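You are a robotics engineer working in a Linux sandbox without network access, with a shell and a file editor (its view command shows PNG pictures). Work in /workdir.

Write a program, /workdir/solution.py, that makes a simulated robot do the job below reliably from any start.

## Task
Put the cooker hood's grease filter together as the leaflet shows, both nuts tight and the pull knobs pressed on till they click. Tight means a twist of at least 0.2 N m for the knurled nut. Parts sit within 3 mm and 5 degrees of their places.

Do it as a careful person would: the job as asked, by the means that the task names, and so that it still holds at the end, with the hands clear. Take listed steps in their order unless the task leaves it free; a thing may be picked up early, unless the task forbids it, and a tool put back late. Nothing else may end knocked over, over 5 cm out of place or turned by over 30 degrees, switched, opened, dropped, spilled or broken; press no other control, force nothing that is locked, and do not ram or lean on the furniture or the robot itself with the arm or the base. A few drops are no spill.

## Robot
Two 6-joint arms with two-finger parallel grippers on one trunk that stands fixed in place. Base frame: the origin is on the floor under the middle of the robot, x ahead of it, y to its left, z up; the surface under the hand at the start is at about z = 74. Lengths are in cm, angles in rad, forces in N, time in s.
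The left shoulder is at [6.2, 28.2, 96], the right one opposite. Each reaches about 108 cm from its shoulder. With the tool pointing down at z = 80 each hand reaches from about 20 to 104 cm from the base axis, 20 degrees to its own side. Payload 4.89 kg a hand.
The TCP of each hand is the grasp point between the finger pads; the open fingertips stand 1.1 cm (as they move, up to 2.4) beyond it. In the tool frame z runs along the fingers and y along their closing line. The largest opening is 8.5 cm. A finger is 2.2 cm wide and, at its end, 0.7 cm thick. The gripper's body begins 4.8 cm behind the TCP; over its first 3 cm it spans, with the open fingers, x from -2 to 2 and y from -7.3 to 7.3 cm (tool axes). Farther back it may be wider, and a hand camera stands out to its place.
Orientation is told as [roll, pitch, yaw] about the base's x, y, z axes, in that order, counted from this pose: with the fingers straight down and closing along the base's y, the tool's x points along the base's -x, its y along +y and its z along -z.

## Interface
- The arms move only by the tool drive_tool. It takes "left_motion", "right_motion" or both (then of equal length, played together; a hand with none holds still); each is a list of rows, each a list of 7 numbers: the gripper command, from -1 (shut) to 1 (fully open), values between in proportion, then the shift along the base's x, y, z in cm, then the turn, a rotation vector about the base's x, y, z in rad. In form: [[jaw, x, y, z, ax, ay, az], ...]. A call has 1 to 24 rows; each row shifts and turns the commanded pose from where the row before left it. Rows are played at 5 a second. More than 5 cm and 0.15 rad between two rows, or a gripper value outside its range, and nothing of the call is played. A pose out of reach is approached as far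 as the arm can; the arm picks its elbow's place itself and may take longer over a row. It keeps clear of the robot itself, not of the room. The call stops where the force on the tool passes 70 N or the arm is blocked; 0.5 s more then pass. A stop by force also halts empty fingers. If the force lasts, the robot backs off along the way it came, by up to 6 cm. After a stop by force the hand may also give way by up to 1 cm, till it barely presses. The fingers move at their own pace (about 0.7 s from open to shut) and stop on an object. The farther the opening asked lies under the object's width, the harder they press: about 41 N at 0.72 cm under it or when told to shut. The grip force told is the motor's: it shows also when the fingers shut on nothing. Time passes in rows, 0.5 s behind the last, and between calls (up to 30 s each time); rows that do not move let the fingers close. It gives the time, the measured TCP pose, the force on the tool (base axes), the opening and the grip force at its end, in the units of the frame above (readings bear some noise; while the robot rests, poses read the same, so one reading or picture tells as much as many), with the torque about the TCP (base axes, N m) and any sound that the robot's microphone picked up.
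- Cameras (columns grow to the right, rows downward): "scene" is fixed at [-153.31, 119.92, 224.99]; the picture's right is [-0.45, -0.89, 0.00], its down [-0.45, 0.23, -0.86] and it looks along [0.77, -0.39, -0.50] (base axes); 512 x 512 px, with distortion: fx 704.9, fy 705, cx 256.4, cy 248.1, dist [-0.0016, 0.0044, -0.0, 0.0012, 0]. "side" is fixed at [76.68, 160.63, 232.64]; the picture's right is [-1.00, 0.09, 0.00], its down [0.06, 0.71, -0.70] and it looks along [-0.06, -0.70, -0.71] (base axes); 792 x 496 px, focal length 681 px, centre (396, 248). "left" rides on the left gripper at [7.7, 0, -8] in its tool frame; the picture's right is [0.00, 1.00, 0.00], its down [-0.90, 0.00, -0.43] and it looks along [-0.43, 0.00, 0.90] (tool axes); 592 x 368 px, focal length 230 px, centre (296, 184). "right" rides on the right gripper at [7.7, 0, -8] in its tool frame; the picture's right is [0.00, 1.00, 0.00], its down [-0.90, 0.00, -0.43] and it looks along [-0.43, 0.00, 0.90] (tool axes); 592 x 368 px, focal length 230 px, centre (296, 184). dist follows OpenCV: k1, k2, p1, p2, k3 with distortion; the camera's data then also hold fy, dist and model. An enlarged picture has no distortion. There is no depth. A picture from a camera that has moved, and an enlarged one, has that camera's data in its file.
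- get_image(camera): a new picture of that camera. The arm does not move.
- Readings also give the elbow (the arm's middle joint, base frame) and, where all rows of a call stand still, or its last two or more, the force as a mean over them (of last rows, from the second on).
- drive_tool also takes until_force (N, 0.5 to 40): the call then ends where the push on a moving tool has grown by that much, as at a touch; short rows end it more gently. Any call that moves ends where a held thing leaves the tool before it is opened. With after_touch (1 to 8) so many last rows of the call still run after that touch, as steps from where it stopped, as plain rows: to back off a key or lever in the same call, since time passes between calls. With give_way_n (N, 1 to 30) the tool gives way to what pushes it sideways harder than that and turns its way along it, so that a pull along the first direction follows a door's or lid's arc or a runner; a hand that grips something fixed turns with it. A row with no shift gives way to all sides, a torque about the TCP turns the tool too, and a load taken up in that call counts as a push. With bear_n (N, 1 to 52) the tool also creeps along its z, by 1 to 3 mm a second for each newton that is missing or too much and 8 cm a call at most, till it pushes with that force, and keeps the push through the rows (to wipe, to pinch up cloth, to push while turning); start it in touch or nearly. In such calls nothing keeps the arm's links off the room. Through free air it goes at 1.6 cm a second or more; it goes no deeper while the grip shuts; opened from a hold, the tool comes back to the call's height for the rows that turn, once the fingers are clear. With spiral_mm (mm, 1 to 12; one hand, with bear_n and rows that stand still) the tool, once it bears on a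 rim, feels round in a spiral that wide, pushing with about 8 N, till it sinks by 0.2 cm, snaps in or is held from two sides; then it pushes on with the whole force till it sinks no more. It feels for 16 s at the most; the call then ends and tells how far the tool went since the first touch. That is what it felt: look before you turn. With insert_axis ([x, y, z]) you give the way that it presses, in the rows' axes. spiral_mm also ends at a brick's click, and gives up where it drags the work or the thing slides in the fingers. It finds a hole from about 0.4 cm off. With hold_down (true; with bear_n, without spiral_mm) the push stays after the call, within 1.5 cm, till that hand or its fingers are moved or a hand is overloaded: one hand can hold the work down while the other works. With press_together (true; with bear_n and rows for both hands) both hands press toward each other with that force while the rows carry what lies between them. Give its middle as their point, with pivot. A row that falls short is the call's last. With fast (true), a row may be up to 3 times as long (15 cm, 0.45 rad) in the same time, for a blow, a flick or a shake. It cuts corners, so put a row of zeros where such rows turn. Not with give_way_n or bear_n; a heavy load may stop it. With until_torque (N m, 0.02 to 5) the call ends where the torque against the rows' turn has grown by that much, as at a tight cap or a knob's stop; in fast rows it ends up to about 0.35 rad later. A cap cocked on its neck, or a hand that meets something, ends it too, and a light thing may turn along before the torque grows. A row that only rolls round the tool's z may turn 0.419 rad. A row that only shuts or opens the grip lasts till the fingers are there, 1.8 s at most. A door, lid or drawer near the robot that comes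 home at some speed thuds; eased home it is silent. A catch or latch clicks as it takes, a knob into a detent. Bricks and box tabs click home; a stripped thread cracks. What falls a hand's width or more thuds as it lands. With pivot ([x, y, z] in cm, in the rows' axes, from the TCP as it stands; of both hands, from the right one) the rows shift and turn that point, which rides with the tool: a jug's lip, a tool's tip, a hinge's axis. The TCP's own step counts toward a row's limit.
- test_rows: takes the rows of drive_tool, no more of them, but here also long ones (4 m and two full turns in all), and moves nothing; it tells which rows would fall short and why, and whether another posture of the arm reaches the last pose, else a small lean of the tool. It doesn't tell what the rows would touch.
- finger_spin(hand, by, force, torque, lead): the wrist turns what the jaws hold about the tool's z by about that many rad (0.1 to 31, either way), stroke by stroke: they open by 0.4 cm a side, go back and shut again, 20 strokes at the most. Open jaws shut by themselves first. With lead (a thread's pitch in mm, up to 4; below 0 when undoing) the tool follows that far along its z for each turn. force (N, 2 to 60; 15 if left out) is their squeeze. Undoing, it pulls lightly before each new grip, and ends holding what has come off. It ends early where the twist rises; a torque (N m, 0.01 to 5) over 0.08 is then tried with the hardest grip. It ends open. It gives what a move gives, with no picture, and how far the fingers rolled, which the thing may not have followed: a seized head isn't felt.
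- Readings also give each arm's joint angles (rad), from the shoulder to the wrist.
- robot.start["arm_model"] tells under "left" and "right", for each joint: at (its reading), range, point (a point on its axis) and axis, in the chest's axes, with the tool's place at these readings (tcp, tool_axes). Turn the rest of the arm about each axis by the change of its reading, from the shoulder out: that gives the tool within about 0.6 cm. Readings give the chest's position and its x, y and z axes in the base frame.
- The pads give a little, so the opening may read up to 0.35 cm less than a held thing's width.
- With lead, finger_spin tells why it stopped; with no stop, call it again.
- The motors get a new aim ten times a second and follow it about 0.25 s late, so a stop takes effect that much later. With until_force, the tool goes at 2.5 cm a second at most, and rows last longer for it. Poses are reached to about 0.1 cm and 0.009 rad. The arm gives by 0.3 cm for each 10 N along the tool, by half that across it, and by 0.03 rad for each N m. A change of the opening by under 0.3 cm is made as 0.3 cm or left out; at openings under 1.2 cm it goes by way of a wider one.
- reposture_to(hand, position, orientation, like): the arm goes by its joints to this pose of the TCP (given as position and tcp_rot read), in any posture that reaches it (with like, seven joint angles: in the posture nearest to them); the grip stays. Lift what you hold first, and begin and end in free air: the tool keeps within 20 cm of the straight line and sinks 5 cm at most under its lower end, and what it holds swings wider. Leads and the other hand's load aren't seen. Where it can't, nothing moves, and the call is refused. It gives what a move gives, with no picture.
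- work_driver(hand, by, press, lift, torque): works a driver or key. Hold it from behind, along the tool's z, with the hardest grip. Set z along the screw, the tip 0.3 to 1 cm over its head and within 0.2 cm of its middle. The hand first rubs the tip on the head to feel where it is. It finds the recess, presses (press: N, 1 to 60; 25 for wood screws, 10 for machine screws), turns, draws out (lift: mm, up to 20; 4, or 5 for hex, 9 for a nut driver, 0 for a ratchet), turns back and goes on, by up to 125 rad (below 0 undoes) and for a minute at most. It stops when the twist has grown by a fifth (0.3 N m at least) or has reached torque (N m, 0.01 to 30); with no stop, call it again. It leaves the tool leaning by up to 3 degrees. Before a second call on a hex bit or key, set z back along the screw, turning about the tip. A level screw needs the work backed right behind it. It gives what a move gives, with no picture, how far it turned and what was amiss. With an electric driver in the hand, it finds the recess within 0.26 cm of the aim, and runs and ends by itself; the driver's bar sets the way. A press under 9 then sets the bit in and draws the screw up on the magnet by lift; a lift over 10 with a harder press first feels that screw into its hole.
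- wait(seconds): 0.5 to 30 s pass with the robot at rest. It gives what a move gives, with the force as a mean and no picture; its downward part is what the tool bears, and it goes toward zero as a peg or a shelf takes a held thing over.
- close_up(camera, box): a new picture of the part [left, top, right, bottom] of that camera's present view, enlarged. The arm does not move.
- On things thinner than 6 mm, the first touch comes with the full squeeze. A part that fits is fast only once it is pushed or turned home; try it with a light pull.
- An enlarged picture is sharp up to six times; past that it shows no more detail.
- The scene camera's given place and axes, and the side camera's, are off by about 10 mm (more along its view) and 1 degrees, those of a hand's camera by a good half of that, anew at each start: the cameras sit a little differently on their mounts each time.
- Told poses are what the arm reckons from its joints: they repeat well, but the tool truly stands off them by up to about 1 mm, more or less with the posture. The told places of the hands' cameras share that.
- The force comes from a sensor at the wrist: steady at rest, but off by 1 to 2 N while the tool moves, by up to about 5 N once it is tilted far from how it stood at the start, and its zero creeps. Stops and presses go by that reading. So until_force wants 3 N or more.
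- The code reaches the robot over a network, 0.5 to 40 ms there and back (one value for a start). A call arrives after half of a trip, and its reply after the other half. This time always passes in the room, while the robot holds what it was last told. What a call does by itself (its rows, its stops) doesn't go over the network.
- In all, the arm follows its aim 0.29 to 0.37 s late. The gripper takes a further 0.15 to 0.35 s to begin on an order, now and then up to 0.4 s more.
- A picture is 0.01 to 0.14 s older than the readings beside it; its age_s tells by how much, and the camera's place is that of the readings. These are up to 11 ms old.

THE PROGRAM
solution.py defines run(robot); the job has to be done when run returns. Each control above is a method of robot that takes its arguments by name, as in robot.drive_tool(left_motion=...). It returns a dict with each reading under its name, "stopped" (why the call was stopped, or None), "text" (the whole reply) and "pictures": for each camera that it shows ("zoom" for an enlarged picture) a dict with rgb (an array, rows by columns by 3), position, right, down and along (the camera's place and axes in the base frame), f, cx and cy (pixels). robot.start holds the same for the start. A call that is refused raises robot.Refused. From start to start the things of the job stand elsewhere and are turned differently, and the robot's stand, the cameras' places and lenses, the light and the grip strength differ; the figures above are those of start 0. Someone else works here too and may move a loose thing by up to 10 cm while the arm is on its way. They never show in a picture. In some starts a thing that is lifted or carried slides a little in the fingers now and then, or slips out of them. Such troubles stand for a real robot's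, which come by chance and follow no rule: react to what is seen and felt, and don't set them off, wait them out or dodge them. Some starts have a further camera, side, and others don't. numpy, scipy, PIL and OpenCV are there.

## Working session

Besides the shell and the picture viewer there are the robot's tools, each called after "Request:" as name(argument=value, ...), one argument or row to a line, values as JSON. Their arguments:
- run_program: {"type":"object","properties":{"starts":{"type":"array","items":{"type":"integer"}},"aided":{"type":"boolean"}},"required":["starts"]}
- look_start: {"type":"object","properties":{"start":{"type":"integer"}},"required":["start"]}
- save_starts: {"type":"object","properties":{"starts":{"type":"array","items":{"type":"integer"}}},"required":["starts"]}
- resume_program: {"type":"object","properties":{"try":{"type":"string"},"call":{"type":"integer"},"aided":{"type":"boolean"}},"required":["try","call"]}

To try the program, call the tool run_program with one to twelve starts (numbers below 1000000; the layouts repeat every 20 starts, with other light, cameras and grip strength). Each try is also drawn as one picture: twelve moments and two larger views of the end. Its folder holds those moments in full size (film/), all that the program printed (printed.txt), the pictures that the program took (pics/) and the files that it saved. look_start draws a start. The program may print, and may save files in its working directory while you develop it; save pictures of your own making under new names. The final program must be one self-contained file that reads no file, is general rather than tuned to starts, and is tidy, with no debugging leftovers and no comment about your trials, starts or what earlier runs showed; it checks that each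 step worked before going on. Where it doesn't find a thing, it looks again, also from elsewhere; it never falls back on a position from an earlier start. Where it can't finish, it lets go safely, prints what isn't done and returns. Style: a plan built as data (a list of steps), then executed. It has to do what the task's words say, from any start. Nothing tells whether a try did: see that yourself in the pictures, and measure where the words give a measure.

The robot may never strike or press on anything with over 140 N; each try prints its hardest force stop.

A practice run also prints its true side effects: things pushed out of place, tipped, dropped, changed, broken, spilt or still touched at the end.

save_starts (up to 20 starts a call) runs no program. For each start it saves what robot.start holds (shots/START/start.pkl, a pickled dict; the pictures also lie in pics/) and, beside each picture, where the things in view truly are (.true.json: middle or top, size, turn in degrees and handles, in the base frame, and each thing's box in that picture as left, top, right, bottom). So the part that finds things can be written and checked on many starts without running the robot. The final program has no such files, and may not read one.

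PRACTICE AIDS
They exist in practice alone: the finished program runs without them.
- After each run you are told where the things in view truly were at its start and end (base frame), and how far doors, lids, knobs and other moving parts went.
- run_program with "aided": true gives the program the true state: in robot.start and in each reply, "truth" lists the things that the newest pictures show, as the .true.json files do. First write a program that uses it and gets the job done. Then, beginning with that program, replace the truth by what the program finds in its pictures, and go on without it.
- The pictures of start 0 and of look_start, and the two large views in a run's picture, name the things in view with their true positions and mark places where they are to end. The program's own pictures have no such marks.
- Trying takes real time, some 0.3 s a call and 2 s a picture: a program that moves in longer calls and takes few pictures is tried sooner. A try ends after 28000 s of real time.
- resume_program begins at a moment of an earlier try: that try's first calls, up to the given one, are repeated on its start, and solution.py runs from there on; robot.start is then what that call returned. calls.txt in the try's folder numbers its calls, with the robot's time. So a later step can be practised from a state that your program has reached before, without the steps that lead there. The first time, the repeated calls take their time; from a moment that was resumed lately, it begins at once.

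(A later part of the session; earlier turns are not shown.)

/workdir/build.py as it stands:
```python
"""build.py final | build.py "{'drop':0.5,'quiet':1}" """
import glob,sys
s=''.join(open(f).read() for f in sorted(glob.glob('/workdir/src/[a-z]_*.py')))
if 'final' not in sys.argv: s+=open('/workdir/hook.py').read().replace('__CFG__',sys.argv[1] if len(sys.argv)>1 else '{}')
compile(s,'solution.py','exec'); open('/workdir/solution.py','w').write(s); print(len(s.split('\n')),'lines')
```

```bash
cd /workdir; for s in 2 3 9; do echo "=== $s"; grep -E "^(DROP|STRAY|PRINT)" runs/016_start$s/dev.txt | grep -v "^PRINT.*slipped" | sed -E 's/ views//' | cut -c1-190 | head -48; grep STEP runs/016_start$s/dev.txt | tail -1; done
```

```text
=== 2
PRINT trough at +10: the trough is not where it was
STRAY#0 places trough 16 22s [[87.2, 24.7, 74.6]] 
STRAY#1 pinpoint trough 5 6s [87.15, 24.63, 73.98, 0.0, -0.0, -0.07] [(np.float64(0.342), np.float64(0.71)), (np.float64(0.343), np.float64(0.71)), (np.float64(0.342), np.float64(0.71))]
DROP mode 0 row 4 of 10
STRAY#2 places trough 16 23s [[62.4, 22.6, 74.5]] 
STRAY#3 pinpoint trough 6 7s [62.31, 22.57, 73.98, 0.0, 0.0, -2.97] [(np.float64(0.288), np.float64(0.65)), (np.float64(0.283), np.float64(0.65)), (np.float64(0.284), np.float64(0.65))]
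DROP mode 1 row 9 of 10
STRAY#4 places trough 16 24s [[64.6, 11.9, 76.1]] 
STRAY#5 pinpoint trough 6 6s [64.43, 11.9, 75.65, -0.0, 0.24, 0.11] [(np.float64(0.285), np.float64(0.63)), (np.float64(0.285), np.float64(0.63)), (np.float64(0.285), np.float64(0.63))]
STRAY#6 pinpoint trough 6 6s [60.92, 25.34, 73.98, -0.0, -0.0, -0.01] [(np.float64(0.348), np.float64(0.7)), (np.float64(0.337), np.float64(0.7)), (np.float64(0.348), np.float64(0.7))]
DROP mode 1 row 16 of 17
STRAY#7 places trough 16 24s [[66.1, 4.2, 76.0]] 
STRAY#8 pinpoint trough 6 6s [65.89, 4.2, 75.56, 0.0, -0.22, -3.05] [(np.float64(0.302), np.float64(0.66)), (np.float64(0.301), np.float64(0.66)), (np.float64(0.297), np.float64(0.66))]
STRAY#9 pinpoint trough 6 6s [54.99, 29.39, 74.02, 0.01, -0.0, -1.57] [(np.float64(0.291), np.float64(0.67)), (np.float64(0.29), np.float64(0.67)), (np.float64(0.29), np.float64(0.67))]
DROP mode 1 row 16 of 17
STRAY#10 places baffle 16 26s [[66.0, 2.6, 76.1], [42.7, 34.2, 75.6]] 
STRAY#11 pinpoint baffle 6 7s [65.97, 2.52, 75.46, -0.03, 0.11, 0.12] [(np.float64(0.181), np.float64(0.67)), (np.float64(0.181), np.float64(0.67)), (np.float64(0.075), np.float64(0.19))]
STRAY#12 pinpoint baffle 6 6s [64.86, -14.79, 74.09, -0.03, 0.0, 0.0] [(np.float64(0.226), np.float64(0.55)), (np.float64(0.227), np.float64(0.55)), (np.float64(0.119), np.float64(0.33))]
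DROP mode 0 row 3 of 15
STRAY#13 places baffle 16 22s [[68.0, -18.9, 74.6]] 
STRAY#14 pinpoint baffle 6 6s [67.92, -19.02, 74.07, -0.06, 0.0, 0.14] [(np.float64(0.228), np.float64(0.56)), (np.float64(0.227), np.float64(0.56)), (np.float64(0.115), np.float64(0.33))]
DROP mode 0 row 13 of 19
STRAY#15 places baffle 16 23s [[39.7, 34.3, 74.8], [45.9, 52.1, 78.4], [41.5, 64.3, 76.7]] 
STRAY#16 pinpoint baffle 5 6s None [(np.float64(0.01), np.float64(0.08)), (np.float64(-0.01), np.float64(0.08)), (np.float64(-0.037), np.float64(0.06))]
STRAY#17 pinpoint baffle 6 7s None [(np.float64(0.024), np.float64(0.05)), (np.float64(0.009), np.float64(0.02)), (np.float64(-0.022), np.float64(0.09))]
STRAY#18 pinpoint baffle 6 8s None [(np.float64(0.014), np.float64(0.12)), (np.float64(0.003), np.float64(0.11)), (np.float64(-0.005), np.float64(0.13))]
PRINT baffle at +8: no baffle is in sight
STRAY#19 places baffle 16 23s [[43.3, 37.4, 73.1], [47.1, 36.9, 71.8], [42.9, 31.4, 77.9]] 
STRAY#20 pinpoint baffle 5 7s None [(np.float64(0.002), np.float64(0.05)), (np.float64(-0.007), np.float64(0.08)), (np.float64(-0.007), np.float64(0.11))]
STRAY#21 pinpoint baffle 5 6s None [(np.float64(0.023), np.float64(0.07)), (np.float64(-0.016), np.float64(0.05)), (np.float64(-0.025), np.float64(0.1))]
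STRAY#22 pinpoint baffle 6 7s None [(np.float64(0.038), np.float64(0.11)), (np.float64(0.044), np.float64(0.03)), (np.float64(0.031), np.float64(0.12))]
PRINT baffle at +8: no baffle is in sight
STRAY#23 places baffle 16 23s [[65.9, 71.8, 73.9], [47.2, 36.8, 71.6], [46.3, 50.0, 74.2]] 
STRAY#24 pinpoint baffle 6 8s None [(np.float64(-0.024), np.float64(0.15)), (np.float64(0.007), np.float64(0.17)), (np.float64(0.016), np.float64(0.16))]
STRAY#25 pinpoint baffle 5 7s None [(np.float64(0.025), np.float64(0.16)), (np.float64(0.027), np.float64(0.13)), (np.float64(0.008), np.float64(0.12))]
STRAY#26 pinpoint baffle 6 8s None [(np.float64(-0.006), np.float64(0.08)), (np.float64(-0.005), np.float64(0.05)), (np.float64(-0.048), np.float64(0.11))]
PRINT baffle at +8: no baffle is in sight
STRAY#27 places baffle 16 24s [[47.2, 36.9, 72.0], [42.7, 34.6, 75.5], [39.4, 31.2, 77.7]] 
STRAY#28 pinpoint baffle 5 6s None [(np.float64(0.001), np.float64(0.13)), (np.float64(0.009), np.float64(0.13)), (np.float64(-0.006), np.float64(0.1))]
STRAY#29 pinpoint baffle 5 6s None [(np.float64(0.009), np.float64(0.09)), (np.float64(0.021), np.float64(0.14)), (np.float64(0.027), np.float64(0.06))]
STRAY#30 pinpoint baffle 5 6s None [(np.float64(-0.001), np.float64(0.07)), (np.float64(-0.002), np.float64(0.12)), (np.float64(-0.014), np.float64(0.06))]
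PRINT baffle at +8: no baffle is in sight
STRAY#31 places baffle 16 23s [[47.3, 7.1, 71.7], [42.8, 34.7, 74.9], [79.2, 66.8, 78.8]] 
STRAY#32 pinpoint baffle 6 8s None [(np.float64(0.04), np.float64(0.07)), (np.float64(0.008), np.float64(0.03)), (np.float64(0.016), np.float64(0.07))]
STRAY#33 pinpoint baffle 5 6s None [(np.float64(0.025), np.float64(0.03)), (np.float64(0.009), np.float64(0.14)), (np.float64(0.011), np.float64(0.06))]
STRAY#34 pinpoint baffle 6 6s None [(np.float64(0.065), np.float64(0.07)), (np.float64(0.061), np.float64(0.06)), (np.float64(0.06), np.float64(0.07))]
PRINT baffle at +8: no baffle is in sight
STRAY#35 places baffle 16 23s [[42.8, 35.1, 74.6], [42.7, 31.2, 76.7]] 
STEP baffle at +8 call 2037 mem 372 cpu 741
=== 3
DROP mode 0 row 4 of 10
STRAY#0 places trough 16 24s [[67.2, 15.9, 75.4]] 
STRAY#1 pinpoint trough 6 6s [67.21, 15.15, 75.42, -1.58, -0.0, 0.08] [(np.float64(0.243), np.float64(0.44)), (np.float64(0.243), np.float64(0.44)), (np.float64(0.243), np.float64(0.44))]
PRINT trough at +10: there is no room to lay the trough down
PRINT there is no room to lay the trough down
PRINT most recent call last):
STEP trough at +10 call 167 mem 340 cpu 70
=== 9
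DROP mode 0 row 5 of 18
STRAY#0 places trough 16 23s [[102.1, -43.3, 76.4], [40.6, 16.7, 74.7], [102.7, -48.0, 75.3]] 
STRAY#1 pinpoint trough 6 7s None [(np.float64(0.103), np.float64(0.21)), (np.float64(0.078), np.float64(0.49)), (np.float64(0.079), np.float64(0.49))]
DROP mode 1 row 12 of 13
STRAY#2 places trough 16 22s [[54.1, 14.1, 76.3]] 
STRAY#3 pinpoint trough 6 6s [53.96, 14.0, 75.64, 0.0, -0.23, 3.04] [(np.float64(0.268), np.float64(0.52)), (np.float64(0.268), np.float64(0.52)), (np.float64(0.268), np.float64(0.52))]
STRAY#4 places trough 16 23s [[102.5, -44.5, 76.1], [40.6, 16.8, 74.7]] 
STRAY#5 pinpoint trough 6 6s None [(np.float64(0.103), np.float64(0.2)), (np.float64(0.103), np.float64(0.22)), (np.float64(0.083), np.float64(0.49))]
STRAY#6 pinpoint trough 6 7s [44.97, -14.62, 74.14, 0.0, 0.0, -1.57] [(np.float64(0.316), np.float64(0.69)), (np.float64(0.316), np.float64(0.69)), (np.float64(0.312), np.float64(0.69))]
DROP mode 2 row 7 of 8
STRAY#7 places trough 16 22s [[40.6, 16.8, 74.8], [57.4, 9.6, 75.0]] 
STRAY#8 pinpoint trough 6 7s None [(np.float64(0.1), np.float64(0.2)), (np.float64(0.098), np.float64(0.2)), (np.float64(0.077), np.float64(0.49))]
STRAY#9 pinpoint trough 6 7s [57.77, 9.59, 74.41, -0.01, -0.01, -0.12] [(np.float64(0.118), np.float64(0.39)), (np.float64(0.117), np.float64(0.4)), (np.float64(0.108), np.float64(0.4))]
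STRAY#10 places trough 16 24s [[102.7, -47.8, 75.9], [40.6, 16.8, 74.7]] 
STRAY#11 pinpoint trough 6 6s None [(np.float64(0.116), np.float64(0.19)), (np.float64(0.11), np.float64(0.22)), (np.float64(0.089), np.float64(0.48))]
DROP mode 0 row 3 of 19
STRAY#12 places trough 16 22s [[52.4, 49.5, 75.2]] 
STRAY#13 pinpoint trough 6 6s [52.22, 49.42, 74.03, 0.01, 0.0, 2.82] [(np.float64(0.298), np.float64(0.52)), (np.float64(0.298), np.float64(0.52)), (np.float64(0.297), np.float64(0.52))]
STRAY#14 places trough 16 24s [[40.6, 16.7, 74.8]] 
STRAY#15 pinpoint trough 6 6s None [(np.float64(0.123), np.float64(0.23)), (np.float64(0.121), np.float64(0.23)), (np.float64(0.088), np.float64(0.49))]
STRAY#16 places trough 16 23s [[72.2, 54.3, 74.5]] 
STRAY#17 pinpoint trough 6 7s [72.1, 54.17, 74.03, 0.01, 0.0, 2.87] [(np.float64(0.313), np.float64(0.5)), (np.float64(0.313), np.float64(0.5)), (np.float64(0.313), np.float64(0.5))]
STRAY#18 places trough 16 22s [[40.6, 16.7, 74.8], [102.1, -48.8, 76.7]] 
STRAY#19 pinpoint trough 6 6s None [(np.float64(0.115), np.float64(0.22)), (np.float64(0.088), np.float64(0.48)), (np.float64(0.086), np.float64(0.48))]
DROP mode 3 row 0 of 20
STRAY#20 places trough 16 21s [[40.6, 16.8, 74.6], [57.6, 1.7, 75.8]] 
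STRAY#21 pinpoint trough 6 6s None [(np.float64(0.118), np.float64(0.2)), (np.float64(0.12), np.float64(0.22)), (np.float64(0.094), np.float64(0.49))]
STRAY#22 pinpoint trough 6 6s [56.89, 1.67, 74.4, -0.01, -0.0, -0.12] [(np.float64(0.111), np.float64(0.43)), (np.float64(0.112), np.float64(0.43)), (np.float64(0.11), np.float64(0.43))]
STRAY#23 places trough 16 21s [[40.6, 16.8, 74.7]] 
STRAY#24 pinpoint trough 6 7s None [(np.float64(0.117), np.float64(0.19)), (np.float64(0.117), np.float64(0.23)), (np.float64(0.086), np.float64(0.48))]
PRINT trough at -10: no trough is in sight
STRAY#25 places trough 16 21s [[102.6, -47.0, 76.1], [40.6, 16.8, 74.6], [99.3, -40.6, 78.7]] 
STRAY#26 pinpoint trough 6 7s None [(np.float64(0.133), np.float64(0.18)), (np.float64(0.123), np.float64(0.18)), (np.float64(0.095), np.float64(0.5))]
STRAY#27 pinpoint trough 2 3s None [(np.float64(0.116), np.float64(0.04)), (np.float64(0.128), np.float64(0.03)), (np.float64(0.103), np.float64(0.02))]
PRINT trough at -10: no trough is in sight
STRAY#28 places trough 16 22s [[40.6, 16.8, 74.8], [102.3, -45.6, 76.3]] 
STRAY#29 pinpoint trough 6 6s None [(np.float64(0.122), np.float64(0.21)), (np.float64(0.09), np.float64(0.5)), (np.float64(0.09), np.float64(0.5))]
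PRINT trough at -10: no trough is in sight
STRAY#30 places trough 16 21s [[40.6, 16.8, 74.8], [103.7, -50.2, 74.7], [102.4, -43.4, 76.4]] 
STRAY#31 pinpoint trough 6 6s None [(np.float64(0.11), np.float64(0.23)), (np.float64(0.12), np.float64(0.22)), (np.float64(0.096), np.float64(0.49))]
PRINT trough at -10: no trough is in sight
STRAY#32 places trough 16 22s [[40.6, 16.7, 74.8], [101.3, -48.3, 77.7]] 
STRAY#33 pinpoint trough 6 6s None [(np.float64(0.109), np.float64(0.23)), (np.float64(0.113), np.float64(0.22)), (np.float64(0.082), np.float64(0.47))]
PRINT trough at -10: no trough is in sight
STRAY#34 places trough 16 23s [[102.3, -48.1, 76.5], [40.6, 16.8, 74.7]] 
STRAY#35 pinpoint trough 6 6s None [(np.float64(0.119), np.float64(0.19)), (np.float64(0.093), np.float64(0.49)), (np.float64(0.092), np.float64(0.49))]
PRINT trough at -10: no trough is in sight
STRAY#36 places trough 16 21s [[103.2, -49.9, 75.5], [40.6, 16.8, 74.7]] 
STEP trough at -10 call 1661 mem 364 cpu 691
```

```bash
cd /workdir && wc -l src/*.py hook.py build.py
```

```text
  238 src/a_geometry.py
  420 src/b_vision.py
  188 src/c_arms.py
  532 src/d_job.py
   95 hook.py
    5 build.py
 1478 total
```

```bash
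cd /workdir && cat src/a_geometry.py
```

```text
"""Put the cooker hood's grease filter together as its leaflet shows.

Every thing is described by a small edge model. The hand cameras are calibrated on the frame, the
models are fitted to their pictures, and each part is lined up with its seat in one and the same
picture before it is lowered. Lengths are in cm, angles in rad, poses are 4 x 4 matrices.
"""
import itertools
from dataclasses import dataclass
from functools import cached_property, lru_cache

import cv2
import numpy as np
from scipy import ndimage
from scipy.optimize import least_squares
from scipy.spatial import ConvexHull, Delaunay
from scipy.spatial.transform import Rotation


class Trouble(Exception):
    """A step did not work as expected."""


# ------------------------------------------------------------------------------------------ poses

inverse = np.linalg.inv
norm = np.linalg.norm


def pose(x=0.0, y=0.0, z=0.0, roll=0.0, pitch=0.0, yaw=0.0):
    matrix = np.eye(4)
    matrix[:3, :3] = Rotation.from_euler("xyz", [roll, pitch, yaw]).as_matrix()
    matrix[:3, 3] = x, y, z
    return matrix


def numbers(matrix):
    """The x, y, z, roll, pitch and yaw of a pose."""
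    roll, yaw = np.arctan2(matrix[2, 1], matrix[2, 2]), np.arctan2(matrix[1, 0], matrix[0, 0])
    return np.r_[matrix[:3, 3], roll, np.arcsin(np.clip(-matrix[2, 0], -1, 1)), yaw]


def placed(matrix, points):
    return np.asarray(points, float) @ matrix[:3, :3].T + matrix[:3, 3]


def raised(matrix, height):
    return pose(z=height) @ matrix


def distance(first, second):
    return norm(first[:2, 3] - second[:2, 3])


def tilt(matrix):
    """The angle between a pose's z and the vertical."""
    return np.arccos(np.clip(matrix[..., 2, 2], -1, 1))


# ----------------------------------------------------------------------------------------- shapes

def prism(section, axis, start, end):
    """Corners and edges of a polygon drawn out along an axis."""
    count = len(section)
    near, far = (np.insert(np.array(section, float), axis, at, axis=1) for at in (start, end))
    edges = [(ring[i], ring[(i + 1) % count]) for ring in (near, far) for i in range(count)]
    return np.vstack([near, far]), edges + list(zip(near, far))


def box(x0, x1, y0, y1, z0, z1):
    return prism([(x0, y0), (x1, y0), (x1, y1), (x0, y1)], 2, z0, z1)


def turned(x, y, *profile):
    """Corners and edges of a round body with the given (radius, height) rings."""
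    count = 48 if profile[0][0] > 0.5 else 16
    angles = np.linspace(0, 2 * np.pi, count, endpoint=False)
    rings = [np.c_[x + r * np.cos(angles), y + r * np.sin(angles), np.full(count, z)]
             for r, z in profile]
    return np.vstack(rings), [(ring[i - 1], ring[i]) for ring in rings for i in range(count)]


def outline(body):
    """The edges of a body without its bulk."""
    return None, body[1]


def bulk(body):
    """The bulk of a body without its edges."""
    return body[0], []


class Shape:
    """Convex bodies, and points along the edges that a camera may see."""

    def __init__(self, bodies, density=3.0):
        self.corners = [corners for corners, _ in bodies if corners is not None]
        self.hulls = [np.unique(ConvexHull(c).equations.round(5), axis=0) for c in self.corners]
        points, pieces = [], []
        for start, end in itertools.chain(*(edges for _, edges in bodies)):
            count = max(1, round(density * np.sqrt(norm(end - start))))
            points += [start + (end - start) * (i + 0.5) / count for i in range(count)]
            pieces += [(end - start) / count] * count
        self.points, self.pieces = np.reshape(points, (-1, 3)), np.reshape(pieces, (-1, 3))
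        self.tangents = self.pieces / norm(self.pieces, axis=1, keepdims=True)
        self.extent = np.vstack(self.corners)
        self.radius = norm(self.extent, axis=1).max()

    def hides(self, points, eye):
        """Which points (in the shape's axes) it hides from an eye."""
        hidden = np.zeros(len(points), bool)
        for hull in self.hulls:
            outside = points @ hull[:, :3].T + hull[:, 3] + 0.012
            slope = (eye - points) @ hull[:, :3].T + 1e-12
            share = -outside / slope
            enter = np.where(slope < 0, share, 0).max(axis=1).clip(0)
            leave = np.where(slope > 0, share, 1).min(axis=1).clip(None, 1)
            hidden |= enter < leave
        return hidden

    def clearance(self, points):
        """How far the nearest of the points (in the shape's axes) stays outside it, at least."""
        return min((points @ hull[:, :3].T + hull[:, 3]).max(axis=1).min() for hull in self.hulls)


def channel(half, upturned):
    """A U-section along x with bevelled corners."""
    side = [(1.34, 0.0), (1.4, 0.06), (1.4, 1.4), (1.2, 1.4), (1.2, 0.2)]
    web, wall = [side[0], side[1], (1.4, 0.2)], [side[1], side[2], side[3], (1.2, 0.06)]

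    def mirrored(points):
        return [(-y, z) for y, z in reversed(points)]

    def drawn(section):
        return prism([(y, 1.4 - z if upturned else z) for y, z in section], 0, -half, half)

    bodies = [bulk(drawn(section)) for section in (web + mirrored(web), wall, mirrored(wall))]
    return Shape([outline(drawn(side + mirrored(side)))] + bodies, density=7.0)


def frame_shape():
    def tooth(y, foot, shoulder, crown, top, x0, x1):
        return prism([(y - foot, 0), (y + foot, 0), (y + foot, shoulder), (y + crown, top),
                      (y - crown, top), (y - foot, shoulder)], 0, x0, x1)

    bodies = []
    for s in (-1, 1):
        wall = [(s * 8.08, 0), (s * 8.48, 0), (s * 8.48, 2.01), (s * 8.27, 2.01), (s * 8.08, 1.8)]
        bodies += [box(s * 5.64, s * 8.48, -14.58, 14.58, 0, 0.37),
                   box(-5.64, 5.64, s * 12.52, s * 14.58, 0, 0.37),
                   prism(wall, 1, -14.58, 14.58),
                   box(-1.16, 1.16, s * 12.52, s * 14.58, 0, 2.42),
                   turned(0, s * STUD_Y, (0.3, 2.42), (0.2, STUD_TOP))]
        for y in range(-12, 13, 4):
            bodies.append(tooth(y, 0.525, 1.22, 0.295, 1.57, s * 5.82, s * 7.09))
            bodies.append(tooth(y, 1.12, 1.99, 0.84, 2.3, s * 7.09, s * 7.94) if abs(y) < 12
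                          else box(s * 7.09, s * 7.94, y - 1.07, y + 1.07, 0, 1.53))
    return Shape(bodies, density=3.5)


def bar_shape():
    pins = [turned(s * PIN_X, 0, (0.4, 1.0), (0.4, 1.87), (0.24, PIN_TOP)) for s in (-1, 1)]
    holes = [outline(turned(s * STUD_Y, 0, (0.37, 1.0))) for s in (-1, 1)]
    return Shape([box(-14.6, 14.6, -1.1, 1.1, 0, 1.0)] + pins + holes, density=6.0)


def nut_shape():
    rings = [outline(turned(0, 0, (radius, 1.4))) for radius in (1.16, 0.33)]
    return Shape(rings + [bulk(turned(0, 0, (1.3, 0), (1.3, 1.25), (1.16, 1.4)))])


def knob_shape():
    return Shape([turned(0, 0, (1.4, 1.5), (1.4, 2.5), (1.11, KNOB_TOP)), turned(0, 0, (0.9, 0), (0.9, 1.5))])


def fingertip(gap):
    """How far the fingertips stand beyond the TCP at an opening."""
    return np.sqrt(5.715 ** 2 - (gap / 2 - 0.55) ** 2) - 3.28


@lru_cache(maxsize=None)
def gripper_shape(gap):
    """The hand about its TCP, with z up, y along the closing line and the camera towards -x."""
    half, tip = gap / 2, -fingertip(gap)
    bodies = [box(-2.0, 2.0, -3.0, 3.0, 4.8, 7.0), box(-3.8, 3.8, -4.3, 4.3, 7.0, 15.0),
              box(3.8, 5.6, -1.5, 1.5, 8.6, 12.0), turned(0, 0, (4.6, 15.0), (5.5, 30.0))]
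    for s in (-1, 1):
        knuckle = [(half, tip + 3.8), (half + 1.3, tip + 3.0), (half + 3.1, tip + 4.4),
                   (half + 3.1, tip + 5.4), (half, tip + 5.4)]
        inner = [(half, tip + 4.2), (half + 1.3, tip + 4.2), (2.2, 7.5), (0.6, 7.5)]
        outer = [(half + 1.8, tip + 4.5), (half + 3.1, tip + 4.4), (6.9, 6.8), (6.9, 8.0), (4.0, 8.0)]
        bodies += [box(-1.1, 1.1, s * half, s * (half + 0.7), tip, tip + 3.8),
                   box(-1.1, 1.1, s * half, s * (half + 1.25), tip + 1.0, tip + 3.8),
                   *(prism([(s * y, z) for y, z in section], 0, -thick, thick)
                     for section, thick in ((knuckle, 1.3), (inner, 2.0), (outer, 1.4)))]
    return Shape([bulk(body) for body in bodies])


TABLE = 74.0                            # roughly; the calibration measures it
STUD_Y, STUD_TOP = 13.5, 4.9            # in the frame's axes
PIN_X, PIN_TOP = 6.0, 2.0               # in the bar's axes
KNOB_TOP = 2.8
CAMERA_CASE = Shape([bulk(box(-9.8, -3.8, -2.5, 2.5, 7.0, 12.0))])


@dataclass(frozen=True, eq=False)
class Kind:
    name: str
    shape: Shape
    length: float
    width: float
    top: float                          # height of its body's upper face
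    thickness: float = 1.4              # of its body, without pins or neck
    pinch: float = 0.0                  # height of the fingertips over its underside when gripped
    black: bool = False

    @property
    def round(self):
        return self.length == self.width

    @property
    def face(self):
        """The height at which it seems to lie when seen from above; a trough is hollow."""
        return self.top - 0.3 * (self is TROUGH)

    @property
    def middle(self):
        """The middle of its bulk, without pins or neck."""
        return np.array([0, 0, self.top - self.thickness / 2])


FRAME = Kind("frame", frame_shape(), 17.0, 29.2, 1.2)
TROUGH = Kind("trough", channel(7.0, False), 14.0, 2.8, 1.4, pinch=0.75)
BAFFLE = Kind("baffle", channel(8.0, True), 16.0, 2.8, 1.4, pinch=0.7, black=True)
BAR = Kind("bar", bar_shape(), 29.2, 2.2, 1.0, 1.0, pinch=0.25)
NUT = Kind("nut", nut_shape(), 2.6, 2.6, 1.4, pinch=0.4)
KNOB = Kind("knob", knob_shape(), 2.8, 2.8, 2.7, pinch=1.0, black=True)
LEAFLET = Kind("leaflet", Shape([prism([(-1.2, 0), (13.1, 26.5), (17.8, 0)], 1, -21.0, 21.0)],
                                density=8.0), 2.4, 42.0, 0.0)
```

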